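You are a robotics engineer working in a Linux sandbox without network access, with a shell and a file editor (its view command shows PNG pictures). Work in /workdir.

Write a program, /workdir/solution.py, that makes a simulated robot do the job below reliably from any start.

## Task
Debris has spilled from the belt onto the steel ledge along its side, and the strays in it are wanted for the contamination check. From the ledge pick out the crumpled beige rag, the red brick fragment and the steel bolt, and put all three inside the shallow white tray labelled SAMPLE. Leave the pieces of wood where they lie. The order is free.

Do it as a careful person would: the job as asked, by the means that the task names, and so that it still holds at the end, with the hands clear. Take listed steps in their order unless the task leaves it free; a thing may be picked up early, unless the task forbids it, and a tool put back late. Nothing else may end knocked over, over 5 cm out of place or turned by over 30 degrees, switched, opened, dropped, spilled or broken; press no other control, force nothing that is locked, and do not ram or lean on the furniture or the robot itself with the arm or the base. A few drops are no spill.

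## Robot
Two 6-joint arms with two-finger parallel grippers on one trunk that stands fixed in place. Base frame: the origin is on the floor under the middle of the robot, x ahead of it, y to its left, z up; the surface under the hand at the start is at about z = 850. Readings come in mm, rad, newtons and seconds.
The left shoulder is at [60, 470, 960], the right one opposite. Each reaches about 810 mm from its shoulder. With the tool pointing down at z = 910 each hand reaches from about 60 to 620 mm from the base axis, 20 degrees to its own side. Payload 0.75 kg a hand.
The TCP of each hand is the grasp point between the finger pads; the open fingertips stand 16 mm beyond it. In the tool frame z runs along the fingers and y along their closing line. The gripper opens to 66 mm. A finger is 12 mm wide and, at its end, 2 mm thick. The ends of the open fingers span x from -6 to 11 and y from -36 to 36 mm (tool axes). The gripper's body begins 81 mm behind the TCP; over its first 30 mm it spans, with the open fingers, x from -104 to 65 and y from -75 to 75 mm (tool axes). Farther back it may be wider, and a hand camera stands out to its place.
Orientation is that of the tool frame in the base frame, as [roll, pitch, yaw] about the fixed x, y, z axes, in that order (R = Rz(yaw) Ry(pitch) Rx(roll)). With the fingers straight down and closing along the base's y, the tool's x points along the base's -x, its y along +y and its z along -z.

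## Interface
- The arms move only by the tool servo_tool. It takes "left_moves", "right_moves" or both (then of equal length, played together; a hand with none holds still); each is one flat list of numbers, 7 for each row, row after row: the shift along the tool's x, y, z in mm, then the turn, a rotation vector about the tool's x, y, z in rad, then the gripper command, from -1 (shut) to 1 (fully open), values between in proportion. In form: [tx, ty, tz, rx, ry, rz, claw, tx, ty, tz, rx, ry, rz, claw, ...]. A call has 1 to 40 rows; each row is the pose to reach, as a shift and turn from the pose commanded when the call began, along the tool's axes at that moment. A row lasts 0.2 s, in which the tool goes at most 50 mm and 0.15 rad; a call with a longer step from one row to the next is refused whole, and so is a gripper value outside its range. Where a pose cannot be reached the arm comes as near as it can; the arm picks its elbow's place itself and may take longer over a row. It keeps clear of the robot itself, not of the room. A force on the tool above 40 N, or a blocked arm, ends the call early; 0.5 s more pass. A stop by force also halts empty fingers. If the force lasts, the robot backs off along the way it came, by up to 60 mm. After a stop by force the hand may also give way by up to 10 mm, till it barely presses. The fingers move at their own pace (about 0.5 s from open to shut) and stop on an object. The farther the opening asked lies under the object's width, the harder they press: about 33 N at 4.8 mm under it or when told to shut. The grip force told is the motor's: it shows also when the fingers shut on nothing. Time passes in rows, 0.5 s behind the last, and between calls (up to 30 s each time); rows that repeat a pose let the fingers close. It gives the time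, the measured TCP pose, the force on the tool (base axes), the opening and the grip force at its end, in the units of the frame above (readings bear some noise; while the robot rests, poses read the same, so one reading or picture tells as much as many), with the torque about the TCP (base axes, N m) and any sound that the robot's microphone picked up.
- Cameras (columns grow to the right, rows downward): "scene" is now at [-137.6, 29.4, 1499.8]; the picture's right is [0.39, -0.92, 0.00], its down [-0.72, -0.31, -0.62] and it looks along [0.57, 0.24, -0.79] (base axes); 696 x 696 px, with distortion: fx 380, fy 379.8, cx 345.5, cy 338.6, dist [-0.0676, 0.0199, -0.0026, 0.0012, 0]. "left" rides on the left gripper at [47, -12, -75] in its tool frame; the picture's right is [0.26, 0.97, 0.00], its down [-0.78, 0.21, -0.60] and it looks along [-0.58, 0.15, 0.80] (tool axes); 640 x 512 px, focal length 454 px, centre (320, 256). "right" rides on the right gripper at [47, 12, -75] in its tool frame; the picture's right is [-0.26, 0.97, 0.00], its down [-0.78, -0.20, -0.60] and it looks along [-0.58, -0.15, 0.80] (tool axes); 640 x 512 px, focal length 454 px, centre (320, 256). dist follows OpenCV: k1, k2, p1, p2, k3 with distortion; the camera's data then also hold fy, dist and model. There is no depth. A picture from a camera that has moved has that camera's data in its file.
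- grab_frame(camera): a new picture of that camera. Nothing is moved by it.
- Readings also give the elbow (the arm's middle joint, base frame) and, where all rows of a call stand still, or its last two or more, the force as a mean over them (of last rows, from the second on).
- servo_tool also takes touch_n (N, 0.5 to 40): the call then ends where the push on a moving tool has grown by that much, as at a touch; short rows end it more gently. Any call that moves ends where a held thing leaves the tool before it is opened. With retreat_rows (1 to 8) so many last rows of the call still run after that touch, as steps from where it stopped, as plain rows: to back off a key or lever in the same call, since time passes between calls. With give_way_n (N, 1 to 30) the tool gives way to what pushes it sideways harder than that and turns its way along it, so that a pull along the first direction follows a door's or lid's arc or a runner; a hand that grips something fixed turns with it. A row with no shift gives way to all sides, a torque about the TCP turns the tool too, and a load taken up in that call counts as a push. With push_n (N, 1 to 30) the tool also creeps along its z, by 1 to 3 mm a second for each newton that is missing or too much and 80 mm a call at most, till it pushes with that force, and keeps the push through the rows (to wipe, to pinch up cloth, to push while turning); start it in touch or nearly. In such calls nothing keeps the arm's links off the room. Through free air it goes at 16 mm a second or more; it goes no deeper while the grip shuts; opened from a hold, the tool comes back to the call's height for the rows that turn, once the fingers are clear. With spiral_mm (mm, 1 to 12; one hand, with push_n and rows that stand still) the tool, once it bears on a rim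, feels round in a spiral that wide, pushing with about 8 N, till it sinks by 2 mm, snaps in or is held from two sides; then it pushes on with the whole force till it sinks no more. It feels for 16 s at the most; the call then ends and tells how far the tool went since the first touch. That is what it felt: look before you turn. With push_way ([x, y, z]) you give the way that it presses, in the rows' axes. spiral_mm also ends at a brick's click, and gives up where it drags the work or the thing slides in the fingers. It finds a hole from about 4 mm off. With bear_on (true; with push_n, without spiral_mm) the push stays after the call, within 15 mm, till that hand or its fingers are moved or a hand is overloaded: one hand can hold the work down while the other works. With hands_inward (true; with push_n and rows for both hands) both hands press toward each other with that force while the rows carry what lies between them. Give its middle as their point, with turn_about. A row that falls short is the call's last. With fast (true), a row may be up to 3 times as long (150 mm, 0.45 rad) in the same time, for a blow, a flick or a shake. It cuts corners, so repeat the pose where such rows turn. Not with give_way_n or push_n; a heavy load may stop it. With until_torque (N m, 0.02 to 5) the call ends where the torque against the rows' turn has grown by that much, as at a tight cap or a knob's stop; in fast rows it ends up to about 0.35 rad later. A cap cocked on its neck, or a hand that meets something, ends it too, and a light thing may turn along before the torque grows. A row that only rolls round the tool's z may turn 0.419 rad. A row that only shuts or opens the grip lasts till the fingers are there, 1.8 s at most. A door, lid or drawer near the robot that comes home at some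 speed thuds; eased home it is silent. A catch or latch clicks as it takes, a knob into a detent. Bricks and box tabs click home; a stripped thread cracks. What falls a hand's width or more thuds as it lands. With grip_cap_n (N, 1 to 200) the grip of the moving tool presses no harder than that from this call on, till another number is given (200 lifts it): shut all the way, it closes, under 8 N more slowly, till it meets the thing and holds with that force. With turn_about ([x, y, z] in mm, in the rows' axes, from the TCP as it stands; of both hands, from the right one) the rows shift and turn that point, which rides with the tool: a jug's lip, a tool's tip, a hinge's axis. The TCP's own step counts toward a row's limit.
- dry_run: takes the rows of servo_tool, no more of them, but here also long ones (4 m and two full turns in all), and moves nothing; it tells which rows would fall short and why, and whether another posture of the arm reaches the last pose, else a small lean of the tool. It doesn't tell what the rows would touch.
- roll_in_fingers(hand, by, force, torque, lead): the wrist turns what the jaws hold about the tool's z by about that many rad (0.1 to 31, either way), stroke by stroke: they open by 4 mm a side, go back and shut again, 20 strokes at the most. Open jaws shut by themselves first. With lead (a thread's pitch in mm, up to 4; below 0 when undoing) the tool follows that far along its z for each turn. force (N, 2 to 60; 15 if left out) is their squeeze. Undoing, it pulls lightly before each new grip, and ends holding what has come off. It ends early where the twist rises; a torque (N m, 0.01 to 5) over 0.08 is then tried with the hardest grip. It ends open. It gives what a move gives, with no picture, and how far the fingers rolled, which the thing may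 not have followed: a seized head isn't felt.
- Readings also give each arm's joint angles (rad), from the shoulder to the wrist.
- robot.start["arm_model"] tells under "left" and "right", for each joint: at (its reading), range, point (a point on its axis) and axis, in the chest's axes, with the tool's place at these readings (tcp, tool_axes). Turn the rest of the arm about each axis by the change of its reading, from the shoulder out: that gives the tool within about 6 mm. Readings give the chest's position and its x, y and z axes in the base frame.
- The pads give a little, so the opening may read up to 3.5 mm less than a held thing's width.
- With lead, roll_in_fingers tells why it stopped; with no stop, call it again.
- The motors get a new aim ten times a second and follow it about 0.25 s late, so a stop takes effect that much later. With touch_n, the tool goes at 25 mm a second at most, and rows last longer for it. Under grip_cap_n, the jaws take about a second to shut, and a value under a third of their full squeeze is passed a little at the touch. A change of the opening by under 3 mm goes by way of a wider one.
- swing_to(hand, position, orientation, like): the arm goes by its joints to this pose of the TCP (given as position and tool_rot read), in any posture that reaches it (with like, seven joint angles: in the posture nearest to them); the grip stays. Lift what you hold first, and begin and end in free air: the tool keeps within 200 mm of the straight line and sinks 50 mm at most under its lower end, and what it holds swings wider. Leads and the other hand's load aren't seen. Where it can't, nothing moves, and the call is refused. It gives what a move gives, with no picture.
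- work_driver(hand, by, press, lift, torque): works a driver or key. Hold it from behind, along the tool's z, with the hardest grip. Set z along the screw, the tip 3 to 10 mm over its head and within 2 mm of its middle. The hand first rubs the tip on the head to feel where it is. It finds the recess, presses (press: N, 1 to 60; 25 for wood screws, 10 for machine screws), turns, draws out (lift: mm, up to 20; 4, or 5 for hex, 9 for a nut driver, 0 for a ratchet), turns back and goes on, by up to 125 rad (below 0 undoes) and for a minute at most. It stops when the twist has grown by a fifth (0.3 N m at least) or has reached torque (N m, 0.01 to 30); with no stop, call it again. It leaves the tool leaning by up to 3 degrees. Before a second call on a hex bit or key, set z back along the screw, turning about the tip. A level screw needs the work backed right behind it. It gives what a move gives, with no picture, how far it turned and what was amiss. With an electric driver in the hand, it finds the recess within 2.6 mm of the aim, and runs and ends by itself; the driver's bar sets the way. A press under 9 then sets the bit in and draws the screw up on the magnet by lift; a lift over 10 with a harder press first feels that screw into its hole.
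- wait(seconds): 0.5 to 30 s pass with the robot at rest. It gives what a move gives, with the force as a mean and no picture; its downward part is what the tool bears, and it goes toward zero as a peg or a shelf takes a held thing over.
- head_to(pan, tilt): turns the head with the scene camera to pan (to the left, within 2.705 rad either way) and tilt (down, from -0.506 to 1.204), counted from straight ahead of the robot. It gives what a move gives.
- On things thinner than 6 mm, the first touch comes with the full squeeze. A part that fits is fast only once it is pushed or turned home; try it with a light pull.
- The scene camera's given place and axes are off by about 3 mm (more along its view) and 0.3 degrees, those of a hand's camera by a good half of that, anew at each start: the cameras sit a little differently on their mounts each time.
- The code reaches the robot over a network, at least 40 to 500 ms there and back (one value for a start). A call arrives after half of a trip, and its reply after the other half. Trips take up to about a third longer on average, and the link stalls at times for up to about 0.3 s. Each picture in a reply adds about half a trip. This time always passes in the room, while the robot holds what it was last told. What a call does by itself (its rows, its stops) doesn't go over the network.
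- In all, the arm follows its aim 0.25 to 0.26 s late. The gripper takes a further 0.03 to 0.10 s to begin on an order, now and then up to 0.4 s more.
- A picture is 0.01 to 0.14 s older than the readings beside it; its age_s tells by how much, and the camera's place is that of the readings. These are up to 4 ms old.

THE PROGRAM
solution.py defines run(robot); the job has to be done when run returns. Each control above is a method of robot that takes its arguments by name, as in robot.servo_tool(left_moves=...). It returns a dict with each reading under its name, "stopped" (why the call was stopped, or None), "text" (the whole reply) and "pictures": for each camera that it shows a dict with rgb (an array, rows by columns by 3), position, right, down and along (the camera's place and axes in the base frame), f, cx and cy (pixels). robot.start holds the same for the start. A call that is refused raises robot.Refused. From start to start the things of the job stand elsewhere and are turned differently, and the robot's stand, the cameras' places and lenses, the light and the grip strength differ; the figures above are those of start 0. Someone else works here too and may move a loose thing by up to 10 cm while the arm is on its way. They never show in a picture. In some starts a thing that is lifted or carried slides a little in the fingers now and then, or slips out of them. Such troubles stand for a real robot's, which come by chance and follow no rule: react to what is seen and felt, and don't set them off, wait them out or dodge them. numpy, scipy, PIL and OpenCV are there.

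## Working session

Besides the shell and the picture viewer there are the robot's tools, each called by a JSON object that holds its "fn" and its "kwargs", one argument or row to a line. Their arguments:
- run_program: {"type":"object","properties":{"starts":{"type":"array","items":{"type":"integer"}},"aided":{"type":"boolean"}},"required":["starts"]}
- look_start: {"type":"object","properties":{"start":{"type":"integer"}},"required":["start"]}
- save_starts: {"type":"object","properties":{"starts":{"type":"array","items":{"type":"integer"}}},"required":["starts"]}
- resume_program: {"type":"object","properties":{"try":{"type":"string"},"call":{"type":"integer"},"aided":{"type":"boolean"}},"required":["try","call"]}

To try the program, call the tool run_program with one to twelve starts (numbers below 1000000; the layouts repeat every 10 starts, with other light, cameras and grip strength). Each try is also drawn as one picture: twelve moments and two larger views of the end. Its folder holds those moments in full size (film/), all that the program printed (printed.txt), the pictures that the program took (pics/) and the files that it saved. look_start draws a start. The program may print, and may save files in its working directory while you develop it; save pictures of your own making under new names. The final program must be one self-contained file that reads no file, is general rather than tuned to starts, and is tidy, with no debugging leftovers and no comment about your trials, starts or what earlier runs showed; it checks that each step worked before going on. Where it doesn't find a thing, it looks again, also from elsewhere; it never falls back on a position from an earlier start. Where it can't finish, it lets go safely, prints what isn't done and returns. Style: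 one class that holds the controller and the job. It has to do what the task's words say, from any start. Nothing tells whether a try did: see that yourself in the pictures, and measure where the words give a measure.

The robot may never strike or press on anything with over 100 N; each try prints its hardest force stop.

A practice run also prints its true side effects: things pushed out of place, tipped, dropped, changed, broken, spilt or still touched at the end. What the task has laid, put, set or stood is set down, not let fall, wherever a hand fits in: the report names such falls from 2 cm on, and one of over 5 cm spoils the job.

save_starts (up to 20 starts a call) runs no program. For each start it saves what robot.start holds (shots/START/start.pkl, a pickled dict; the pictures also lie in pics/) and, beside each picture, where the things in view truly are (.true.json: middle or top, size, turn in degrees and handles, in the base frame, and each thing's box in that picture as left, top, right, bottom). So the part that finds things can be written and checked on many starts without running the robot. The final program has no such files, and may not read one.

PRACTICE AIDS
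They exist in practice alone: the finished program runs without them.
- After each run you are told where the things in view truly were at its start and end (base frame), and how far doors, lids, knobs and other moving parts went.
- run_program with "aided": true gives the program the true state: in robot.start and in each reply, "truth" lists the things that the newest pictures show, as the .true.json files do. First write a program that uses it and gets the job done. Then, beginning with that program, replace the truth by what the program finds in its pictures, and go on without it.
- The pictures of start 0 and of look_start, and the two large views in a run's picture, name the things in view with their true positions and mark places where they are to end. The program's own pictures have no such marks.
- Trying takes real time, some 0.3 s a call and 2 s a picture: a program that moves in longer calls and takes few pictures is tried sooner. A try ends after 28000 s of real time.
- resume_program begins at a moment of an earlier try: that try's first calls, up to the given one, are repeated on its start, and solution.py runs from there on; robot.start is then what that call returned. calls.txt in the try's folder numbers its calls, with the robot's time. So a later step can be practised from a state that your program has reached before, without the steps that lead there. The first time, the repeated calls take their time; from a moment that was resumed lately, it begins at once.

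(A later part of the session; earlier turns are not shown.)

```bash
cd /workdir; ls; ls dev; cat dev/build.sh; cat dev/z_dev.py; wc -l dev/p*.py
```

```text
__pycache__
backup
dev
pics
runs
shots
solution.py
start0
ba.py
ba_003_start4_left.pkl
ba_003_start4_right.pkl
ba_003_start6_left.pkl
ba_003_start6_right.pkl
build.sh
common.py
fitm.py
lg.py
off.py
p0_head.py
p1_kin.py
p2_cam.py
p3_see.py
p4_plan.py
p5_job.py
pnp0.py
scores.pkl
sub.py
t2.py
t_cal.py
t_cal2.py
t_drape0.py
t_ledge.py
t_plan.py
t_scores.py
t_see.py
t_still.py
t_v.py
tr.py
z_dev.py
z_fault.py
#!/bin/bash
cd /workdir/dev
if [ "$1" = final ]; then cat p[0-9]_*.py > ../solution.py; else cat p[0-9]_*.py z_dev.py > ../solution.py; fi
python3 -m py_compile ../solution.py && wc -l ../solution.py


# ======== development harness ========
import pickle as _pk, time as _tm, traceback as _tb
class _Proxy:
    def __init__(s, r):
        s._r=r; s.start=r.start; s.Refused=r.Refused; s.log=[]
    def __getattr__(s, n):
        f=getattr(s._r,n)
        def g(**kw):
            try: x=f(**kw)
            except s.Refused as e:
                s.log.append((n,kw,str(e))); raise
            y=dict(x)
            if x.get('pictures'):
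                y['pictures']={c:{**p,'rgb':cv2.imencode('.png',p['rgb'])[1]} for c,p in x['pictures'].items()}
            s.log.append((n,kw,y)); return x
        return g
_OUT=[]
def _say(*a):
    _OUT.append(' '.join(str(v) for v in a))
def _wrap(name, fmt):
    f=getattr(StrayPicker,name)
    def g(s,*a,**k):
        r=f(s,*a,**k)
        t=fmt(s,r,*a,**k)
        if t: _say(f'[{len(s.robot.log)} {s.state["time"]:.0f}s]',name,t)
        return r
    setattr(StrayPicker,name,g)
def _plan(s,g,hand,*a):
    if g is None: return hand+' None'
    j=s.joints_for(hand,g.position,g.axes)
    return f"{hand} c{g.cost:.1f} p{g.position.round()} lean {np.degrees(np.arccos(min(1,-g.axes[2,2]))):.0f} ytilt {np.degrees(np.arcsin(g.axes[2,1])):.0f} roll {j[5]:.1f}"+(f" op {g.opening} w {g.width:.0f} off {(g.spot-g.middle).round(1)}" if hasattr(g,'opening') else '')
def _install():
    _wrap('move',lambda s,r,h,p,a,**k:f"{h} {np.round(p)} miss {(s.pose(h)[0]-p).round(1)} {np.degrees(Rotation.from_matrix(s.pose(h)[1]@a.T).magnitude()):.1f}deg F {np.round(s.state[h+'_contact_force'])}"+('' if k.get('learn',True) else ' low'))
    _wrap('lower',lambda s,r,h,*a,**k:f"{h} left {r:.1f} at {s.pose(h)[0].round(1)}")
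    _wrap('grip',lambda s,r,h,o:f"{h} {o:.0f} -> {s.opening(h)} at {s.pose(h)[0].round(1)}")
    _wrap('plan_slide',lambda s,g,h,t:_plan(s,g,h)+(f' way {g.way.round()}' if g else '')); _wrap('make_room',lambda s,r,t:str(r)); _wrap('plan_grasp',_plan); _wrap('plan_release',_plan)
    _wrap('find',lambda s,r,n,v,near=None:f"{n} {v.camera} "+('None' if r is None else f"{r.centre.round(1)} n{len(r.cells)} in {r.in_tray}")+(f" score {getattr(s,'bolt_',0):.2f}" if n=='bolt' else ''))
    _wrap('find_tray',lambda s,r,v:f"{r} {None if s.tray is None else s.tray.round(2).tolist()} fit {getattr(s,'fit_',0):.2f}")
    _wrap('find_ledge',lambda s,r,v:" ".join(str(np.flatnonzero(s.ledge[:,k])[[0,-1]]+120) for k in (450,850,1250)))
    _wrap('still_there',lambda s,r,*a:f"{r}"); _wrap('load_of',lambda *a:'') if 0 else None
    _wrap('adjust',lambda s,r,v,n,d:f"n {len(n)} scene {(n[:,0]==0).sum()} gap {r:.2f} R {np.degrees(s.arms['right'].offsets).round(1)} L {np.degrees(s.arms['left'].offsets).round(1)} mounts "+' '.join(str(m[:3].round(1)) for m in s.mounts.values()))
_print=print
def print(*a):
    _say('>>',*a); _print(*a)
def run(robot):
    np.set_printoptions(suppress=True,linewidth=200)
    _install(); p=_Proxy(robot)
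    try: StrayPicker(p).work()
    except Exception: _say(_tb.format_exc()); _print(_tb.format_exc())
    finally:
        open('trace.txt','w').write('\n'.join(_OUT)+'\n'); _pk.dump((robot.start,p.log),open('log.pkl','wb'))
  161 dev/p0_head.py
  174 dev/p1_kin.py
  168 dev/p2_cam.py
  170 dev/p3_see.py
  152 dev/p4_plan.py
  252 dev/p5_job.py
   17 dev/pnp0.py
 1094 total
```

```bash
cd /workdir/dev; cat p0_head.py p1_kin.py p2_cam.py
```

```text
"""Picks the brick fragment, the bolt and the rag off the ledge and sets them down in the white tray.

Lengths are in mm and angles in rad, in the base frame. A "read" pose is one that the motors tell;
a "true" pose is corrected by the joint offsets, which the program measures with its cameras.
"""
from contextlib import suppress
from itertools import combinations, product
from types import SimpleNamespace as Record

import cv2
import numpy as np
from scipy.ndimage import maximum_filter1d, uniform_filter1d
from scipy.optimize import least_squares
from scipy.spatial import ConvexHull
from scipy.spatial.transform import Rotation

SIDES = {"right": -1, "left": 1}
JOINTS = [0, 1, 3, 4, 5, 6]  # the third entry of the readings is no joint on these arms
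UP = np.array([0.0, 0.0, 1.0])
# Friction leaves each joint short of its aim, on its way up (first row) and down; the lags are refined within a range.
JOINT_LAG = np.radians([[0.2, 0.1, 0.2, 0.1, 0.3, 0.2], [-0.2, -1.8, -1.0, -0.1, -0.2, -0.2]])
LAG_RANGE = np.radians([0.6, 1.4, 1.0, 0.6, 0.8, 0.6])
STRETCHED = 0.95  # with the elbow bent less than this, friction alone can read as an overload

LEDGE_Z = 850.0
FLOOR_Z = LEDGE_Z + 4  # inside the tray
RIM_Z = LEDGE_Z + 75
CARRY_Z = RIM_Z + 28  # the lowest point of a travelling hand and its load
TRAY_HALF = np.array([170.5, 125.5])
TRAY_CORNER = 26.0
TRAY_WALL = 13.0  # from the rim's outer edge to the edge of the floor
HEIGHTS = {"brick": 19.0, "bolt": 10.0, "rag": 12.0}
BOLT_HALF = np.array([28.0, 4.5])
COMPASS = np.array([[np.cos(angle), np.sin(angle)] for angle in np.arange(16) * np.pi / 8])
LEANS = np.vstack([[[0.0, 0.0]], *(size * COMPASS[::2] for size in (0.08, 0.16, 0.24, 0.34))])
COST_LIMIT = 22.0  # a plan that costs more is not tried
TIGHT_COST = 10.0  # a thing whose grasp costs more is first slid into the open
RELAY_COST = 12.0  # of passing a thing to the other arm by way of the ledge
TRIES = 8  # for each thing
OUTLOOKS = (120.0, -350.0, 600.0)  # places along the ledge that the head turns to

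FULL_OPENING = 66.0
EMPTY_OPENING = 0.6
TIP = 16.0
# Sections of a finger in the tool frame: z, least x, greatest x, thickness.
FINGER = np.array([[16, -6, 8, 3], [8, -7, 11, 6], [0, -9, 13, 9], [-10, -12, 15, 13], [-20, -16, 18, 17],
                   [-30, -19, 20, 22], [-40, -23, 24, 26], [-50, -27, 30, 28], [-60, -29, 30, 28],
                   [-75, -24, 24, 28]], float)
# The undersides of the finger rail and of the two cameras in the tool frame.
BODY = np.array([*product((-33, 0, 33), (-76, -38, 0, 38, 76), [-80]), *product((38, 65), (-24, 24), [-66]),
                 *product((-110, -70), (-24, 24), [-90])], float)

# Pictures are redrawn from above on this map: one cell a millimetre, rows along x, columns along y.
MAP_ORIGIN = np.array([120.0, -750.0])
MAP_SHAPE = (620, 1530)
MAP_CELLS = np.stack(np.indices(MAP_SHAPE), -1) + MAP_ORIGIN


def turn(axis, angle):
    return Rotation.from_rotvec(np.multiply.outer(angle, axis)).as_matrix()


def apply(axes, vector):
    return (axes @ np.asarray(vector)[..., None])[..., 0]


def length(vector):
    return np.linalg.norm(vector, axis=-1)


def unit(vector):
    return vector / length(vector)[..., None]


def flat_turn(angle):
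    return turn(UP, angle)[..., :2, :2]


def at_height(xy, z):
    xy = np.asarray(xy, float)
    return np.concatenate([xy, np.broadcast_to(z, xy.shape[:-1])[..., None]], -1)


def angle_about(axis, start, end):
    """The turn about the axis that brings the one vector into the other's plane."""
    along = (axis * start).sum(-1) * (axis * end).sum(-1)
    return np.arctan2((np.cross(start, end) * axis).sum(-1), (start * end).sum(-1) - along)


def tool_axes(yaw, lean=(0.0, 0.0)):
    """Axes of a tool that points down, turned by yaw, its tip swung out by the level vector lean."""
    swing = Rotation.from_rotvec(np.cross(at_height(lean, 0.0), UP)).as_matrix()
    return swing @ turn(UP, yaw) @ np.diag([-1.0, 1.0, -1.0])


def hand_points(opening):
    """Points on the two fingers and under the hand's body, in the tool frame."""
    fingers = [[x, side * (opening / 2 + out), z] for side in (-1, 1) for z, least, greatest, thick in FINGER
               for x in (least, 0, greatest) for out in (0, thick)]
    return np.vstack([fingers, BODY])


def release_opening(width):
    return FULL_OPENING if width > 42 else width + 16


def disk(size):
    return cv2.getStructuringElement(cv2.MORPH_ELLIPSE, (size, size))


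def morph(mask, operation, size):
    return cv2.morphologyEx(mask.astype(np.uint8), operation, disk(size)) > 0


def blobs(mask):
    count, labels, stats, _ = cv2.connectedComponentsWithStats(mask.astype(np.uint8))
    return [labels == k for k in range(1, count) if stats[k, cv2.CC_STAT_AREA] > 300]


def sample(layer, xy):
    """The values of a map layer at places on the map."""
    cell = np.rint(xy - MAP_ORIGIN).astype(int)
    return layer[cell[..., 0].clip(0, MAP_SHAPE[0] - 1), cell[..., 1].clip(0, MAP_SHAPE[1] - 1)]


def places(mask):
    return np.argwhere(mask) + MAP_ORIGIN


def hull_mask(xy):
    """The map cells within the convex hull of some places."""
    corners = cv2.convexHull(np.rint(xy - MAP_ORIGIN)[:, ::-1].astype(np.int32))
    return cv2.fillConvexPoly(np.zeros(MAP_SHAPE, np.uint8), corners, 1) > 0


def distance_to(mask):
    return cv2.distanceTransform((~mask).astype(np.uint8), cv2.DIST_L2, 5).clip(0, 500)


def risk(gap):
    """The cost of passing something with this gap."""
    return 12 * np.exp(-np.maximum(gap, -30) / 3.5)


class StrayPicker:
    """Drives the arms and the cameras, and does the job with them."""

    def __init__(self, robot):
        self.robot = robot
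        self.state = robot.start
        self.arms = {hand: self.make_arm(hand) for hand in SIDES}
        self.mounts = {camera: np.zeros(6) for camera in ("scene", *SIDES)}
        self.outlook = None
        self.ledge_colour = {}
        self.ledge = None
        self.tray = None
        self.clutter = np.zeros(MAP_SHAPE, bool)
        self.things = {}
        self.relayed = set()
        self.mishaps = {hand: [] for hand in SIDES}

    # ---------------------------------------------------------------- kinematics

    def make_arm(self, hand):
        model = self.robot.start["arm_model"][hand]
        chest = np.array(self.state["chest position"])
        at, limits, point, axis = (np.array(model[key])[JOINTS] for key in ("at", "range", "point", "axis"))
        tool = Rotation.from_matrix(np.array(model["tool_axes"]).T).as_matrix()
        return Record(at=at, limits=limits, point=point + chest, axis=unit(axis), tool=tool,
                      tcp=np.array(model["tcp"]) + chest, offsets=np.zeros(6), lag=JOINT_LAG.copy(),
                      command=at, claw=1.0, load=None)

    def forward(self, hand, joints):
        arm = self.arms[hand]
        axes, shift = np.eye(3), np.zeros(3)
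        for i in range(6):
            step = turn(arm.axis[i], joints[..., i] - arm.at[i])
            shift = shift + apply(axes, arm.point[i] - step @ arm.point[i])
            axes = axes @ step
        return axes @ arm.tcp + shift, axes @ arm.tool

    def inverse(self, hand, position, axes):
        """The joint angles for a pose, with the elbow up and the wrist bent down."""
        arm = self.arms[hand]
        shoulder, elbow, wrist = arm.point[[1, 2, 4]]
        upper, fore, pointing = elbow - shoulder, wrist - elbow, arm.tool[:, 2]
        reach = position - apply(axes, arm.tool.T @ (arm.tcp - wrist)) - shoulder
        swing = angle_about(arm.axis[0], wrist - shoulder, reach)
        reach = apply(turn(arm.axis[0], -swing), reach)
        cosine = (length(reach) ** 2 - upper @ upper - fore @ fore) / (2 * length(upper) * length(fore))
        bend = np.arccos(cosine.clip(-1, 1)) - angle_about(arm.axis[2], upper, fore)
        lift = angle_about(arm.axis[1], upper + turn(arm.axis[2], bend) @ fore, reach)
        carried = turn(arm.axis[0], swing) @ turn(arm.axis[1], lift) @ turn(arm.axis[2], bend)
        rest = np.swapaxes(carried, -1, -2) @ axes
        twist = angle_about(arm.axis[3], pointing, rest[..., 2])
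        rest = turn(arm.axis[3], -twist) @ rest
        tilt = angle_about(arm.axis[4], pointing, rest[..., 2])
        roll = angle_about(arm.axis[5], arm.tool[:, 0], (turn(arm.axis[4], -tilt) @ rest)[..., 0])
        joints = arm.at + np.stack([swing, lift, bend, twist, tilt, roll], -1)
        return (joints + np.pi) % (2 * np.pi) - np.pi

    def read_pose(self, hand):
        axes = Rotation.from_euler("xyz", self.state[hand + "_tool_rot"]).as_matrix()
        return np.array(self.state[hand + "_position"]), axes

    def joints(self, hand):
        return self.inverse(hand, *self.read_pose(hand))

    def pose(self, hand):
        return self.forward(hand, self.joints(hand) + self.arms[hand].offsets)

    def joints_for(self, hand, position, axes):
        return self.inverse(hand, position, axes) - self.arms[hand].offsets

    def reaches(self, hand, position, axes):
        """Whether true poses can be taken with room to the joints' ends and the elbow still bent."""
        joints, limits = self.joints_for(hand, position, axes), self.arms[hand].limits
        within = ((joints > limits[:, 0] + 0.12) & (joints < limits[:, 1] - 0.12)).all(-1)
        return within & (joints[..., 2] > 0.62) & (joints[..., 4] > 0.3) & (abs(joints[..., 3]) < 1.2)

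    # ---------------------------------------------------------------- motion

    def opening(self, hand):
        return self.state[hand + "_opening"]

    def play(self, hand, joints, **options):
        """Sends the read poses of these joint angles as rows."""
        arm = self.arms[hand]
        for first in range(0, len(joints), 20):
            origin, frame = self.forward(hand, arm.command)
            positions, axes = self.forward(hand, joints[first:first + 20])
            rows = np.column_stack([(positions - origin) @ frame, Rotation.from_matrix(frame.T @ axes).as_rotvec(),
                                    np.full(len(positions), arm.claw)])
            self.state = self.robot.servo_tool(**{hand + "_moves": rows.ravel().tolist()}, **options)
            if self.state["stopped"]:
                arm.command = self.joints(hand)
                raise RuntimeError(self.state["stopped"])
            arm.command = joints[first:first + 20][-1]

    def line(self, hand, start, end, pace):
        """Joint angles that take the tool straight from start to end, easing in and out; pace is in mm a row."""
        positions, frames = self.forward(hand, np.array([start, end]))
        path = self.inverse(hand, np.linspace(*positions, 30), np.linspace(*frames, 30))
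        path[:, 5] = np.linspace(start[5], end[5], 30)
        path[[0, -1]] = start, end
        steps = np.maximum(abs(np.diff(path, axis=0)).sum(-1) / 0.14, length(positions[1] - positions[0]) / 29 / pace)
        rows = np.concatenate([[0], np.cumsum(steps + 1e-6)])
        count = int(rows[-1] * 1.3) + 3
        speed = np.minimum(np.minimum(np.arange(1, count + 1), np.arange(count, 0, -1)), 1 + count / 5)
        marks = np.append(np.cumsum(speed) / speed.sum(), 1) * rows[-1]
        return np.column_stack([np.interp(marks, rows, angles) for angles in path.T])

    def move(self, hand, position, axes, pace=35.0, learn=True, retries=2):
        """Goes along a line to a true pose. Each joint is aimed beyond its goal by the lag of its friction."""
        arm = self.arms[hand]
        before, goal = self.joints(hand), self.joints_for(hand, position, axes)
        lagging = ((goal < before).astype(int), np.arange(6))
        moving = abs(goal - before) > 0.002
        try:
            self.play(hand, self.line(hand, arm.command, np.where(moving, goal + arm.lag[lagging], arm.command), pace))
        except RuntimeError as stop:
            if not retries or "force" not in str(stop) or self.joints(hand)[2] > STRETCHED:
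                raise
            self.move(hand, position, axes, pace, False, retries - 1)
            return
        if learn:
            arm.lag[lagging] += 0.7 * moving * (goal - self.joints(hand))
            arm.lag = arm.lag.clip(JOINT_LAG - LAG_RANGE, JOINT_LAG + LAG_RANGE)

    def come_down(self, hand, position, axes):
        """Sinks to a true pose in stages, so that the joints keep their ways and their lags get known."""
        top = CARRY_Z + self.lowest(hand, axes)
        self.move(hand, at_height(position[:2], top), axes)
        for above in (55, 35, 20, 9, 3, 0, -2, -4):
            now = self.pose(hand)[0]
            if above <= 0 and length(now[:2] - position[:2]) < 1.8 and now[2] < position[2] + 6:
                return
            if position[2] + above < now[2] + (3 if above <= 0 else -3):
                self.move(hand, at_height(position[:2], position[2] + above), axes, pace=15.0)
                if above < 30 and self.pose(hand)[0][2] > position[2] + above + 14:
                    raise RuntimeError("something is in the way")

    def lower(self, hand, position, axes, press=-2.0):
        """Sinks in short steps till the soft arm stays behind, borne by something, and then aims only press mm
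        deeper than it stands; returns how far above the pose that is."""
        arm = self.arms[hand]
        aim = z = self.pose(hand)[0][2]
        while aim > position[2] - 35:
            aim -= 6 if aim > position[2] + 9 else 3
            self.move(hand, at_height(position[:2], aim), axes, pace=5.0, learn=False)
            before, z = z, self.pose(hand)[0][2]
            if before - z < 1.2 and z - aim > (3.5 if z < position[2] + 3 else 8):
                break
        deep, eased = self.inverse(hand, at_height([position[:2]] * 2, [aim, z - press]), np.array([axes] * 2))
        self.play(hand, self.line(hand, arm.command, arm.command + eased - deep, 5.0))
        return z - position[2]

    def grip(self, hand, opening):
        """Sets the fingers' opening; at 0 they shut with their full squeeze."""
        arm = self.arms[hand]
        arm.claw = float(np.clip(2 * opening / FULL_OPENING - 1, -1, 1))
        self.play(hand, np.tile(arm.command, (2, 1)))

    def lowest(self, hand, axes):
        """How far the hand or its load hangs below the TCP."""
        load, points = self.arms[hand].load, hand_points(self.opening(hand))
        if load is None:
            return -(axes[..., 2, :] @ points.T).min(-1)
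        return -(axes[..., 2, :] @ np.vstack([points, load.points]).T).min(-1) + load.hang

    def rise(self, hand):
        """Goes straight up till the hand and its load are clear of the tray's rim."""
        position, axes = self.pose(hand)
        z = CARRY_Z + self.lowest(hand, axes)
        if position[2] < z - 8:
            self.move(hand, at_height(position[:2], z), axes, pace=20.0)

    def travel(self, hand, position, axes):
        """Goes to a true pose, or to the place above it where the hand and its load clear the tray's rim."""
        self.rise(hand)
        self.move(hand, at_height(position[:2], max(position[2], CARRY_Z + self.lowest(hand, axes))), axes)

    def park(self, hand):
        """Takes the hand out of the head camera's way; there its commanded pose is set anew."""
        arm = self.arms[hand]
        position, axes = arm.point[1] + [230, 0, 150], tool_axes(0.0)
        if length(self.read_pose(hand)[0] - position) < 25:
            return
        self.rise(hand)
        joints = self.inverse(hand, position, axes)
        self.play(hand, self.line(hand, arm.command, joints, 40.0))
        self.state = self.robot.swing_to(hand=hand, position=position.tolist(), orientation=[np.pi, 0.0, np.pi],
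                                         like=self.state[hand + "_joint angles"])
        arm.command, arm.lag = joints, JOINT_LAG.copy()

    # ---------------------------------------------------------------- cameras

    def shoot(self, camera):
        picture = self.robot.grab_frame(camera=camera)["pictures"][camera]
        return self.make_view(camera, picture)

    def make_view(self, camera, picture):
        """A picture with its camera's data and the mask of what the camera's own fingers leave free."""
        axes = np.column_stack([picture[key] for key in ("right", "down", "along")])
        view = Record(camera=camera, rgb=picture["rgb"], free=np.ones(picture["rgb"].shape[:2], np.uint8),
                      given=(np.array(picture["position"]), Rotation.from_matrix(axes).as_matrix()),
                      focal=np.array([picture["f"], picture.get("fy", picture["f"])]),
                      centre=np.array([picture["cx"], picture["cy"]]),
                      dist=np.array(picture.get("dist", np.zeros(5)), float))
        if camera in SIDES:
            view.joints = self.joints(camera)
            view.position, view.axes = view.given
            tcp, frame = self.read_pose(camera)
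            for finger in np.split(hand_points(self.opening(camera))[:-len(BODY)], 2):
                pixels, ahead = self.project(view, tcp + finger @ frame.T)
                cv2.fillConvexPoly(view.free, cv2.convexHull(pixels[ahead].astype(np.int32)), 0)
            dark = cv2.cvtColor(view.rgb, cv2.COLOR_RGB2GRAY) < 75
            finger = morph(view.free == 0, cv2.MORPH_DILATE, 31) & morph(dark, cv2.MORPH_OPEN, 9)
            finger |= morph(view.free == 0, cv2.MORPH_ERODE, 31)
            view.free = (~morph(finger, cv2.MORPH_DILATE, 13)).astype(np.uint8)
        self.locate(view)
        return view

    def locate(self, view):
        """Gives a view its camera's true place and axes."""
        position, axes = view.given
        if view.camera in SIDES:
            both = view.joints + [np.zeros(6), self.arms[view.camera].offsets]
            (read, true), (read_axes, true_axes) = self.forward(view.camera, both)
            change = true_axes @ read_axes.T
            position, axes = true + change @ (position - read), change @ axes
        mount = self.mounts[view.camera]
        view.position = position + axes @ mount[:3]
        view.axes = axes @ Rotation.from_rotvec(mount[3:]).as_matrix()

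    @staticmethod
    def project(view, points):
        """The pixels of points, and whether they lie ahead of the camera."""
        seen = (points - view.position) @ view.axes
        x, y = (seen[..., k] / np.maximum(seen[..., 2], 1e-3) for k in (0, 1))
        k1, k2, p1, p2, k3 = view.dist
        r2 = np.minimum(x * x + y * y, 4)
        gain = 1 + r2 * (k1 + r2 * (k2 + r2 * k3))
        bent = [x * gain + 2 * p1 * x * y + p2 * (r2 + 2 * x * x), y * gain + p1 * (r2 + 2 * y * y) + 2 * p2 * x * y]
        return np.stack(bent, -1) * view.focal + view.centre, seen[..., 2] > 5

    def from_above(self, view, z):
        """The picture drawn on the map as if all lay at the height z, and the cells that it shows."""
        pixels, ahead = self.project(view, at_height(MAP_CELLS, z))
        pixels = pixels.clip(-10, 2000).astype(np.float32)
        rgb = cv2.remap(view.rgb, pixels, None, cv2.INTER_CUBIC, borderMode=cv2.BORDER_REPLICATE)
        return rgb, (cv2.remap(view.free, pixels, None, cv2.INTER_NEAREST) > 0) & ahead

    @staticmethod
    def cast(view, xy, z):
        """Where places at the height z appear on the ledge, as seen from the camera."""
        foot, eye = view.position[:2], view.position[2]
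        return foot + (xy - foot) * (eye - LEDGE_Z) / np.maximum(eye - z, 10)

    def raised(self, view, layer, z):
        """A layer drawn for the ledge's height, redrawn for the height z."""
        origin, step = self.cast(view, MAP_ORIGIN + [[0, 0], [1, 1]], z) - MAP_ORIGIN
        scale = step[0] - origin[0]
        warp = np.array([[scale, 0, origin[1]], [0, scale, origin[0]]])
        return cv2.warpAffine(layer.astype(np.float32), warp, MAP_SHAPE[::-1], flags=cv2.WARP_INVERSE_MAP + 1)

    def footprint(self, view, mask, height):
        """The ground plan of upright things of a height, from their outline in a view."""
        return mask & (self.raised(view, mask, LEDGE_Z + height) > 0.5)

    def look_ahead(self, y=OUTLOOKS[0]):
        """A picture from the head, turned to a place along the ledge."""
        if y != self.outlook:
            self.state = self.robot.head_to(pan=float(np.arctan2(y, 560)), tilt=0.86)
            self.outlook = y
        return self.shoot("scene")

    # ---------------------------------------------------------------- calibration

    def calibrate(self, scene):
        """Measures the joints' offsets and the cameras' seats from pictures of the debris on the belt."""
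        views = [scene]
        for hand, side in SIDES.items():
            for ahead, inward, above, yaw in ((330, 40, 130, 0.45), (260, 220, 130, -0.3), (370, 250, 40, 0.0),
                                              (310, 390, 40, 0.3), (240, 410, 100, -0.35), (340, 120, 40, -0.5)):
                position = self.arms[hand].point[1] + [ahead, -side * inward, above]
                self.move(hand, position, tool_axes(-side * yaw))
                views.append(self.shoot(hand))
            self.park(hand)
        numbers, directions = self.match(views)
        if len(numbers) < 200 or self.adjust(views, numbers, directions) > 2:
            raise RuntimeError("the cameras' pictures do not agree")
        return views

    @staticmethod
    def features(view):
        """Key points of a view as directions in its camera's frame, with their descriptors."""
        zoom = 2 if view.camera == "scene" else 1
        grey, free = (cv2.resize(image, None, fx=zoom, fy=zoom, interpolation=cv2.INTER_CUBIC)
                      for image in (cv2.cvtColor(view.rgb, cv2.COLOR_RGB2GRAY), view.free))
        free = morph(free, cv2.MORPH_ERODE, 9).astype(np.uint8)
        points, descriptors = cv2.SIFT_create(2000 * zoom ** 2).detectAndCompute(grey, free)
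        if len(points) < 10:
            return np.zeros((0, 3)), None
        pixels = (np.array([point.pt for point in points]) + 0.25) / zoom
        flat = cv2.undistortPoints((pixels - view.centre) / view.focal, np.eye(3), view.dist)[:, 0]
        return unit(at_height(flat, 1.0)), descriptors

    def match(self, views):
        """Features seen in two views: for each the two views' numbers and the two directions."""
        found = [self.features(view) for view in views]
        numbers, directions = [], []
        for pair in combinations(range(len(views)), 2):
            (rays_a, codes_a), (rays_b, codes_b) = (found[k] for k in pair)
            if codes_a is None or codes_b is None:
                continue
            good = sorted((best.distance / other.distance, best.trainIdx, best.queryIdx)
                          for best, other in cv2.BFMatcher().knnMatch(codes_b, codes_a, k=2)
                          if best.distance < 0.72 * other.distance)
            rays = np.array([[rays_a[a], rays_b[b]] for _, a, b in good]).reshape(-1, 2, 3)
            spots = []
            for end, k in enumerate(pair):
                way = rays[:, end] @ views[k].axes.T
                spots.append(views[k].position + way * (LEDGE_Z - views[k].position[2]) / np.minimum(way[:, 2:], -0.01))
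            near = (length(spots[0] - spots[1]) < 160) & (spots[0][:, 0] < 1000)
            if near.sum() >= 8:
                directions += list(rays[near][:70])
                numbers += [pair] * len(rays[near][:70])
        return np.array(numbers, int).reshape(-1, 2), np.array(directions).reshape(-1, 2, 3)

    def adjust(self, views, numbers, directions):
        """Finds the offsets and seats with which the rays of each feature meet; returns their miss over the noise."""
        spread = np.concatenate([np.radians([1.5, 0.3, 0.4, 3.5, 3.0, 4.0] * 2), [3, 3, 4], np.radians([0.3] * 3),
                                 *[[1.7, 1.7, 2.0], np.radians([0.17] * 3)] * 2])
        noise = np.array([0.0012 if view.camera == "scene" else 0.0008 for view in views])[numbers]

        def misses(guess):
            parts = (guess * spread).reshape(5, 6)
            for hand, offsets in zip(SIDES, parts):
                self.arms[hand].offsets = offsets
            self.mounts = dict(zip(self.mounts, parts[2:]))
            for view in views:
                self.locate(view)
            eyes = np.array([view.position for view in views])[numbers]
            rays = apply(np.array([view.axes for view in views])[numbers], directions)
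            normal = np.cross(rays[:, 0], rays[:, 1])
            ranges = (eyes[..., 2] - LEDGE_Z) / np.maximum(-rays[..., 2], 0.2)
            gap = ((eyes[:, 1] - eyes[:, 0]) * unit(normal)).sum(-1) / length(ranges * noise)
            depth = (np.cross(eyes[:, 1] - eyes[:, 0], rays[:, 1]) * normal).sum(-1) / length(normal) ** 2
            height = eyes[:, 0, 2] + depth * rays[:, 0, 2] - LEDGE_Z - 1
            height *= length(normal) / (length(ranges * noise) + length(normal))
            return np.array([gap, height])

        def costs(guess, tolerance):
            miss = misses(guess)
            softened = np.sign(miss) * tolerance * np.sqrt(np.log1p((miss / tolerance) ** 2))
            return np.concatenate([0.25 * softened[0], 0.05 * softened[1], guess])

        guess = np.zeros(len(spread))
        for tolerance in (30, 6, 1):
            guess = least_squares(costs, guess, args=(tolerance,), max_nfev=15).x
        return np.median(abs(misses(guess)[0]))
```

```bash
cd /workdir/dev; cat p3_see.py p4_plan.py
```

```text
    # ---------------------------------------------------------------- finding things

    def find_ledge(self, views):
        """The ledge is the bright band before the darkest straight step; its colour is each camera's grey."""
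        rgb, shown = self.from_above(views[0], LEDGE_Z)
        grey, columns = np.log(rgb.mean(-1) + 8), np.flatnonzero(shown[100:450].all(0))
        shifts = np.rint(np.outer(np.linspace(-0.04, 0.04, 21), np.arange(MAP_SHAPE[1]) - MAP_SHAPE[1] / 2)).astype(int)
        rows = np.arange(MAP_SHAPE[0])[:, None]
        bands = (grey[(rows[:490] + shift[columns]).clip(0), columns] for shift in shifts)
        steps = np.array([(band[256:] - band[250:-6]).clip(-0.4, 0).mean(-1) for band in bands])
        best, far = np.add(np.unravel_index(steps.argmin(), steps.shape), [0, 253])
        profile = np.median(grey[(rows[:far] + shifts[best, columns]).clip(0), columns], axis=1)
        near = np.flatnonzero(profile[:-150] < np.median(profile[-150:]) - 0.2).max(initial=0)
        self.ledge = (rows - shifts[best] > near + 3) & (rows - shifts[best] < far - 2)
        colours = {}
        for view in views:
            rgb, shown = self.from_above(view, LEDGE_Z)
            colours.setdefault(view.camera, []).append(rgb[shown & self.ledge & ~self.tray_mask(view)])
        for camera, cells in colours.items():
            logs = np.log(np.vstack(cells)[::7] + 8.0)
            self.ledge_colour[camera] = np.median(logs - logs[:, 1:2], axis=0) + np.median(logs[:, 1])

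    @staticmethod
    def tray_outline(inset, tray=(0.0, 0.0, 0.0)):
        """Evenly spaced places that lie by inset within the rim's outer edge."""
        straight, radius = TRAY_HALF - TRAY_CORNER, TRAY_CORNER - inset
        arc = np.linspace(0, np.pi / 2, 6)[1:-1]
        quarter = np.vstack([[[straight[0] + radius, y] for y in np.arange(3, straight[1], 6)],
                             straight + radius * np.column_stack([np.cos(arc), np.sin(arc)]),
                             [[x, straight[1] + radius] for x in np.arange(3, straight[0], 6)]])
        outline = np.vstack([quarter * signs for signs in product((-1, 1), repeat=2)])
        return outline @ flat_turn(tray[2]).T + tray[:2]

    def outside_tray(self, xy):
        """How far places lie outside the rim's outer edge; below zero inside it."""
        beyond = abs((xy - self.tray[:2]) @ flat_turn(self.tray[2])) - (TRAY_HALF - TRAY_CORNER)
        return length(np.maximum(beyond, 0)) + np.minimum(beyond.max(-1), 0) - TRAY_CORNER

    def tray_mask(self, view):
        """The cells of a view that the tray covers."""
        outline = self.tray_outline(-4, self.tray)
        return hull_mask(np.vstack([outline, self.cast(view, outline, RIM_Z)]))

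    def find_tray(self, view):
        """Fits the rim, a white ring that is brighter than what lies beside it; tells whether it was there."""
        rgb, shown = self.from_above(view, RIM_Z)
        white = np.log(cv2.GaussianBlur(rgb.min(-1).astype(np.float32), (0, 0), 1.2) + 8)
        white[~shown] = np.nan
        rings = np.array([self.tray_outline(inset) for inset in (-5, 4, 13)])

        def fit(trays):
            xy = apply(flat_turn(trays[..., 2])[..., None, None, :, :], rings) + trays[..., None, None, :2]
            outer, rim, inner = np.moveaxis(sample(white, xy), -2, 0)
            gain = (rim - outer).clip(-0.1, 0.3) + (rim - inner).clip(-0.1, 0.3)
            return np.nan_to_num(np.where(rim - np.maximum(outer, inner) > -0.05, gain, 0)).mean(-1)

        coarse = cv2.resize(np.nan_to_num(white, nan=4.0), None, fx=0.25, fy=0.25, interpolation=cv2.INTER_AREA)
        ridge = cv2.morphologyEx(coarse, cv2.MORPH_TOPHAT, disk(5)).clip(0, 0.25)
        seeds = []
        for yaw in np.radians(np.arange(0, 180, 2)):
            kernel = np.zeros((105, 105), np.float32)
            kernel[tuple(np.rint(self.tray_outline(4, (0, 0, yaw)) / 4 + 52).astype(int).T)] = 1
            votes = cv2.filter2D(ridge, -1, kernel / kernel.sum(), borderType=cv2.BORDER_CONSTANT)[:100]
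            seeds.append([*(np.array(np.unravel_index(votes.argmax(), votes.shape)) * 4 + 1.5 + MAP_ORIGIN), yaw])
        tray = np.array(seeds)[fit(np.array(seeds)).argmax()]
        for step in (2.0, 1.0, 0.5):
            trays = tray + np.array(list(product(range(-2, 3), repeat=3))) * [step, step, step / 200]
            tray = trays[fit(trays).argmax()]
        if fit(tray) < 0.16:
            return False
        if self.tray is None or fit(tray) > fit(self.tray) + 0.025:
            self.tray = tray
        return True

    def read_view(self, view):
        """Adds to a view its map layers: where it shows ledge or tray floor, and its colours against the ledge's."""
        rgb, shown = self.from_above(view, LEDGE_Z)
        logs = np.log(cv2.GaussianBlur(rgb.astype(np.float32), (0, 0), 0.8) + 8) - self.ledge_colour[view.camera]
        red, green, blue = np.moveaxis(logs.astype(np.float32), -1, 0)
        shown &= ~morph(morph(logs.max(-1) < -0.85, cv2.MORPH_OPEN, 17), cv2.MORPH_DILATE, 9)
        opening = self.cast(view, self.tray_outline(12, self.tray), RIM_Z)
        view.in_tray = shown & hull_mask(opening)
        view.on_ledge = shown & self.ledge & ~self.tray_mask(view)
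        view.usable = view.on_ledge | view.in_tray
        view.shown = shown
        view.red = red - green + 0.5 * (blue - green) > 0.3
        view.shaded = green < -0.12
        view.brown = red - blue
        view.beige = cv2.GaussianBlur(1.33 * green - 0.18 * red - blue, (0, 0), 2)
        cloth = ((view.beige > 0.053) | (view.brown > 0.11)) & shown & (self.ledge | self.tray_mask(view)) & ~view.red
        view.tinted = morph(morph(cloth, cv2.MORPH_OPEN, 13), cv2.MORPH_CLOSE, 13)
        view.dark = cv2.morphologyEx(np.where(view.usable, green, -3), cv2.MORPH_BLACKHAT, disk(23)) * view.usable
        coloured = morph(view.on_ledge & (view.brown > 0.17) & ~morph(view.red, cv2.MORPH_DILATE, 7), cv2.MORPH_OPEN, 7)
        fresh = morph(view.on_ledge, cv2.MORPH_ERODE, 9)
        self.clutter[fresh] = self.footprint(view, coloured, 10)[fresh]
        return view

    def make_thing(self, name, mask):
        cells = places(mask)
        centre = cells.mean(0)
        return Record(name=name, mask=mask, cells=cells, centre=centre, in_tray=self.outside_tray(centre) < 0,
                      outlook=self.outlook)

    def find_brick(self, view):
        """The brick is the red patch of its size on the ledge or in the tray."""
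        red = morph(morph(view.red & view.shown, cv2.MORPH_CLOSE, 7), cv2.MORPH_OPEN, 5)
        found = [blob for blob in blobs(red) if (blob & view.usable).sum() > 0.4 * blob.sum() and blob.sum() < 6000]
        if not found:
            return None
        blob = max(found, key=np.sum)
        plan = self.footprint(view, blob, HEIGHTS["brick"] - 2)
        return self.make_thing("brick", plan if plan.sum() > 200 else blob)

    def find_bolt(self, view, near):
        """The bolt is the dark, colourless bar of its length with nothing alongside it."""
        z = LEDGE_Z + HEIGHTS["bolt"] / 2
        tinted = (view.tinted | view.red) & view.usable
        dark = self.raised(view, np.where(tinted, -0.3, view.dark.clip(0, 0.6)), z)
        dark = cv2.GaussianBlur(dark, (0, 0), 1.2)
        foreign = self.raised(view, np.where(tinted, 0.6, view.dark.clip(0, 0.6)), z)
        centres = places(dark[::2, ::2] > 0.18) * 2 - MAP_ORIGIN
        if near is not None:
            centres = centres[length(centres - near) < 45]
        if not len(centres):
            return None
        core = np.array([[[x, 0] for x in np.linspace(first, first + 9, 4)] for first in (-23, -11, 2, 14)])
        flanks = np.array([[[x, y] for x in np.linspace(-20, 20, 9)] for y in (-13, 13)])
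        ends = np.array([[[x * sign, 0] for x in (35, 38, 41)] for sign in (-1, 1)])
        best = (-1, None, None)
        for yaw in np.radians(np.arange(0, 180, 4)):
            on, beside, beyond = (sample(layer, centres[:, None, None] + shape @ flat_turn(yaw).T).mean(-1)
                                  for layer, shape in ((dark, core), (foreign, flanks), (dark, ends)))
            score = (on.min(-1) + on.mean(-1)) / 2 - beside.mean(-1) - 0.7 * beyond.clip(0).max(-1)
            best = max(best, (score.max(), tuple(centres[score.argmax()]), yaw))
        score, centre, yaw = best
        if score < (0.2 if view.camera == "scene" else 0.3):
            return None
        box = np.array(list(product((-1, 1), repeat=2)))
        for _ in range(3):
            cells = places(hull_mask(centre + box * [34, 8] @ flat_turn(yaw).T) & (dark > 0.15))
            axis = np.linalg.eigh(np.cov(cells.T))[1][:, 1]
            along = (cells - cells.mean(0)) @ axis
            centre, yaw = cells.mean(0) + axis * np.percentile(along, [2, 98]).mean(), np.arctan2(axis[1], axis[0])
        return self.make_thing("bolt", hull_mask(centre + box * BOLT_HALF @ flat_turn(yaw).T))

    def find_rag(self, view):
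        """The rag is the large patch that is a little yellower than the ledge. If it covers a part of the tray's rim,
        it is taken to slope down from there."""
        found = [blob for blob in blobs(view.tinted) if 0.062 < np.median(view.beige[blob]) < 0.2
                 and (blob.sum() > 4000 or (blob & view.in_tray).sum() > 2000)]
        if not found:
            return None
        blob = max(found, key=np.sum)
        draped = sample(blob, self.cast(view, self.tray_outline(6, self.tray), RIM_Z)).sum() > 3
        z = np.maximum(draped * RIM_Z - 0.8 * abs(self.outside_tray(MAP_CELLS) + 4), LEDGE_Z + HEIGHTS["rag"])
        rag = self.make_thing("rag", sample(blob, self.cast(view, MAP_CELLS, z[..., None])))
        rag.draped, rag.outline = draped, blob
        rag.in_tray &= (blob & ~morph(view.in_tray, cv2.MORPH_DILATE, 9)).sum() < 60
        return rag

    def find(self, name, view, near=None):
        """Looks for a thing in a view and notes it; the bolt is only looked for around the place near, if given."""
        if name == "bolt":
            thing = self.find_bolt(view, near)
        else:
            thing = self.find_brick(view) if name == "brick" else self.find_rag(view)
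        if thing is not None:
            self.things[name] = thing
        return thing

    # ---------------------------------------------------------------- planning

    def room_around(self, thing):
        """A map of the distance to the wood and to the other strays, below zero on them."""
        taken = self.clutter & ~morph(thing.mask, cv2.MORPH_DILATE, 5)
        for other in self.things.values():
            if other.name != thing.name:
                taken |= other.mask
        return distance_to(taken) - distance_to(~taken)

    def rate_poses(self, hand, spots, axes, points, room, margin=0.0):
        """For finger tips over the spots: the TCPs that stand the points on the ground, and the cost of going there.
        Narrow gaps, a lean, a long roll and poses like those in which something went wrong cost more."""
        points = points @ np.swapaxes(axes, -1, -2)
        in_tray, depth = self.outside_tray(spots) < 0, -points[..., 2].min(-1)
        positions = at_height(spots - TIP * axes[:, :2, 2], np.where(in_tray, FLOOR_Z, LEDGE_Z) + depth)
        points += positions[:, None]
        outside = self.outside_tray(points[..., :2])
        wall = np.maximum(np.where(in_tray[:, None], -outside - TRAY_WALL, outside), points[..., 2] - RIM_Z)
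        others = np.maximum(sample(room, points[..., :2]), points[..., 2] - LEDGE_Z - HEIGHTS["brick"])
        roll = self.joints_for(hand, positions, axes)[:, 5]
        cost = risk(wall.min(-1) - margin) + risk(others.min(-1) - margin) + 50 * (1 + axes[:, 2, 2])
        cost += 0.4 * abs(roll - self.joints(hand)[5]) + 0.1 * roll ** 2
        for position, frame in self.mishaps[hand]:
            alike = 1 + np.exp(-(length(axes[:, :, 0] - frame[:, 0]) / 0.3) ** 2)
            cost += 2 * alike * np.exp(-(length(positions[:, :2] - position[:2]) / 30) ** 2)
        above = at_height(positions[:, :2], CARRY_Z + self.lowest(hand, axes))
        return positions, np.where(self.reaches(hand, positions, axes) & self.reaches(hand, above, axes), cost, np.inf)

    @staticmethod
    def holds(thing):
        """Ways to take a rigid thing between the pads: the tool's yaw, the middle, the width and a cost."""
        sides = ConvexHull(thing.cells - thing.centre).equations
        yaws, slides = np.radians(np.arange(0, 360, 4)), np.arange(-32, 33)
        normals = sides[:, :2] @ flat_turn(yaws)
        edges = (0.5 - sides[:, 2:] - normals[..., :1] * slides) / np.maximum(normals[..., 1:], 0.01)
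        front = maximum_filter1d(np.where(normals[..., 1:] > 0.01, edges, 99).min(1), 9)
        slant = abs(np.gradient(uniform_filter1d(front, 7), axis=1))
        back, back_slant = (np.roll(values, len(yaws) // 2, 0)[:, ::-1] for values in (front, slant))
        cost = 30 * (slant ** 2 + back_slant ** 2) + (slides / 10) ** 2
        usable = (slides % 4 == 0) & (abs(slides) <= 20) & (abs(front + back - 33) < 28) & (cost < 14)
        way, slide = np.nonzero(usable)
        shifts = apply(flat_turn(yaws[way]), np.column_stack([slides[slide], (front - back)[usable] / 2]))
        return yaws[way], thing.centre + shifts, (front + back)[usable], cost[usable]

    def pinches(self, thing):
        """Ways to pinch up cloth, given as the holds are: near its middle and with both tips well on it.
        Cloth that hangs over the rim is best taken inside the tray."""
        depth = distance_to(~thing.mask)
        middles = thing.cells[(thing.cells % 8 == 0).all(1) & (abs(self.outside_tray(thing.cells) + 6) > 17)]
        yaws, middles = np.radians(np.arange(0, 360, 30)).repeat(len(middles)), np.tile(middles, (12, 1))
        across = flat_turn(yaws)[..., 1] * FULL_OPENING / 2
        rim = np.minimum(sample(depth, middles + across), sample(depth, middles - across))
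        cost = (length(middles - thing.centre) / 25) ** 2 + ((25 - rim).clip(0) / 10) ** 2
        if thing.draped:
            cost = cost / 2 + 4 * (self.outside_tray(middles) > 0)
        return yaws, middles, np.full(len(yaws), 5.0), cost

    def plan_grasp(self, hand, thing):
        """The best pose and opening for taking a thing from above, or None."""
        cloth = thing.name == "rag"
        yaws, middles, widths, costs = self.pinches(thing) if cloth else self.holds(thing)
        room, best = self.room_around(thing), Record(cost=COST_LIMIT, opening=None)
        for opening in (FULL_OPENING,) if cloth else (FULL_OPENING, 61, 56, 50, 34, 27, 21):
            spare = (opening - widths) / 2
            fitting = [k for k in np.argsort(costs + 2 * risk(spare)) if spare[k] > 2 and (cloth or spare[k] < 16)]
            if not fitting:
                continue
            k, lean, aside = (grid.ravel() for grid in np.meshgrid(fitting[:400 if cloth else 70], range(len(LEANS)),
                                                                   [0] if cloth else [-0.45, 0, 0.45]))
            axes, aside = tool_axes(yaws[k], LEANS[lean]), aside * spare[k]
            spots = middles[k] + aside[:, None] * axes[:, :2, 1]
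            positions, cost = self.rate_poses(hand, spots, axes, hand_points(opening), room)
            raised_tip = (opening + widths[k]) / 2 * abs(axes[:, 2, 1]) / HEIGHTS[thing.name]
            cost += costs[k] + risk(spare[k] - aside) + risk(spare[k] + aside)
            cost += 6 * raised_tip ** 2 + 40 * (raised_tip - 0.4).clip(0)
            i = cost.argmin()
            if cost[i] < best.cost:
                best = Record(cost=cost[i], position=positions[i], axes=axes[i], opening=opening, width=widths[k[i]],
                              thing=thing, spot=spots[i], middle=middles[k[i]])
        return None if best.opening is None else best

    def plan_slide(self, hand, thing):
        """A pose with the shut finger tips on a thing, and the way that slides it into more room; or None."""
        room, depth = self.room_around(thing), distance_to(~self.ledge)
        ways = np.vstack([[[0.0, 0.0]], 25 * COMPASS, 40 * COMPASS])
        cells = thing.cells[::5] + ways[:, None] * np.array([0.3, 0.6, 1])[:, None, None, None]
        gaps = np.minimum(self.outside_tray(cells) - 50, np.minimum(sample(room, cells), sample(depth, cells)) * 2 - 40)
        gaps = gaps.min(-1).clip(max=0)
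        gain = np.where(gaps.min(0) >= gaps[0, 0], gaps[-1] - gaps[0, 0], 0) - length(ways) / 5
        way = ways[gain.argmax()]
        inner = distance_to(~thing.mask)
        spots = places(inner > 0.45 * inner.max())
        spots = spots[::len(spots) // 25 + 1]
        k, yaw, lean = (grid.ravel() for grid in np.meshgrid(range(len(spots)), np.radians(np.arange(0, 360, 30)),
                                                             range(len(LEANS))))
        axes = tool_axes(yaw, LEANS[lean])
        points = np.vstack([hand_points(0), [0, 0, TIP + HEIGHTS[thing.name]]])
        positions, cost = self.rate_poses(hand, spots[k], axes, points, room, margin=3.0)
        cost += (length(spots[k] - thing.centre) / 10) ** 2
        cost[~self.reaches(hand, positions + at_height(way, 0.0), axes)] = np.inf
        i = cost.argmin()
        if gain.max() < 3 or cost[i] > COST_LIMIT:
            return None
        return Record(cost=cost[i], position=positions[i], axes=axes[i], thing=thing, way=way)

    @staticmethod
    def load_of(grasp):
        """The thing as it will sit in the fingers: its corners and its middle in the tool frame."""
        thing = grasp.thing
        if thing.name == "rag":
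            hang = length(thing.cells - grasp.spot).max() + (75 if thing.draped else 35)
            return Record(thing=thing, width=FULL_OPENING, points=np.array([[0, 0, TIP + 3]]), hang=hang)
        ground, height = FLOOR_Z if thing.in_tray else LEDGE_Z, HEIGHTS[thing.name]
        corners = thing.cells[ConvexHull(thing.cells).vertices] + grasp.spot - grasp.middle
        points = np.vstack([at_height(corners, ground), at_height(corners, ground + height)])
        middle = at_height(thing.centre + grasp.spot - grasp.middle, ground + height / 2)
        return Record(thing=thing, width=grasp.width, points=(points - grasp.position) @ grasp.axes,
                      middle=(middle - grasp.position) @ grasp.axes, hang=0.0)

    def plan_release(self, hand, load, in_tray):
        """The best pose for setting a load down in the tray, or on the ledge toward the other arm; or None."""
        cloth = load.thing.name == "rag"
        room, shoulder = self.room_around(load.thing), self.arms[hand].point[1, :2]
        grid = np.zeros(MAP_SHAPE, bool)
        grid[::15, ::15] = True
        spots = places(grid)
        outside = self.outside_tray(spots)
        if in_tray:
            free = outside < -35
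            wish = length(spots - self.tray[:2]) / 12 if cloth else (spots[:, 1] - self.tray[1] + 150) / 50
        else:
            free = (outside > 70) & (sample(distance_to(~self.ledge), spots) > 42) & (length(spots - shoulder) < 560)
            wish = length(spots - shoulder * [1, -1]) / 8
        if not free.any():
            return None
        wish += (((100 if cloth else 70) - sample(room, spots)).clip(0) / 20) ** 2
        k, yaw, lean = (grid.ravel() for grid in np.meshgrid(np.flatnonzero(free), np.radians(np.arange(0, 360, 20)),
                                                             [0, 0.1, 0.2, 0.3, 0.4]))
        axes = tool_axes(yaw, lean[:, None] * unit(spots[k] - shoulder))
        points = np.vstack([hand_points(release_opening(load.width)), load.points])
        positions, cost = self.rate_poses(hand, spots[k], axes, points, room, margin=5.0)
        if not cloth:
            height = positions[:, 2] + axes[:, 2] @ load.middle - HEIGHTS[load.thing.name] / 2
            cost += ((height - (FLOOR_Z if in_tray else LEDGE_Z)) / 6) ** 2
        if not in_tray:
            cost += 3 * abs((axes[:, :2, 1] * unit(spots[k] - shoulder * [1, -1])).sum(-1))
        if cost.min() > COST_LIMIT:
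            return None
        i = (cost + wish[k]).argmin()
        return Record(cost=cost[i], position=positions[i], axes=axes[i], spot=spots[k[i]])
```

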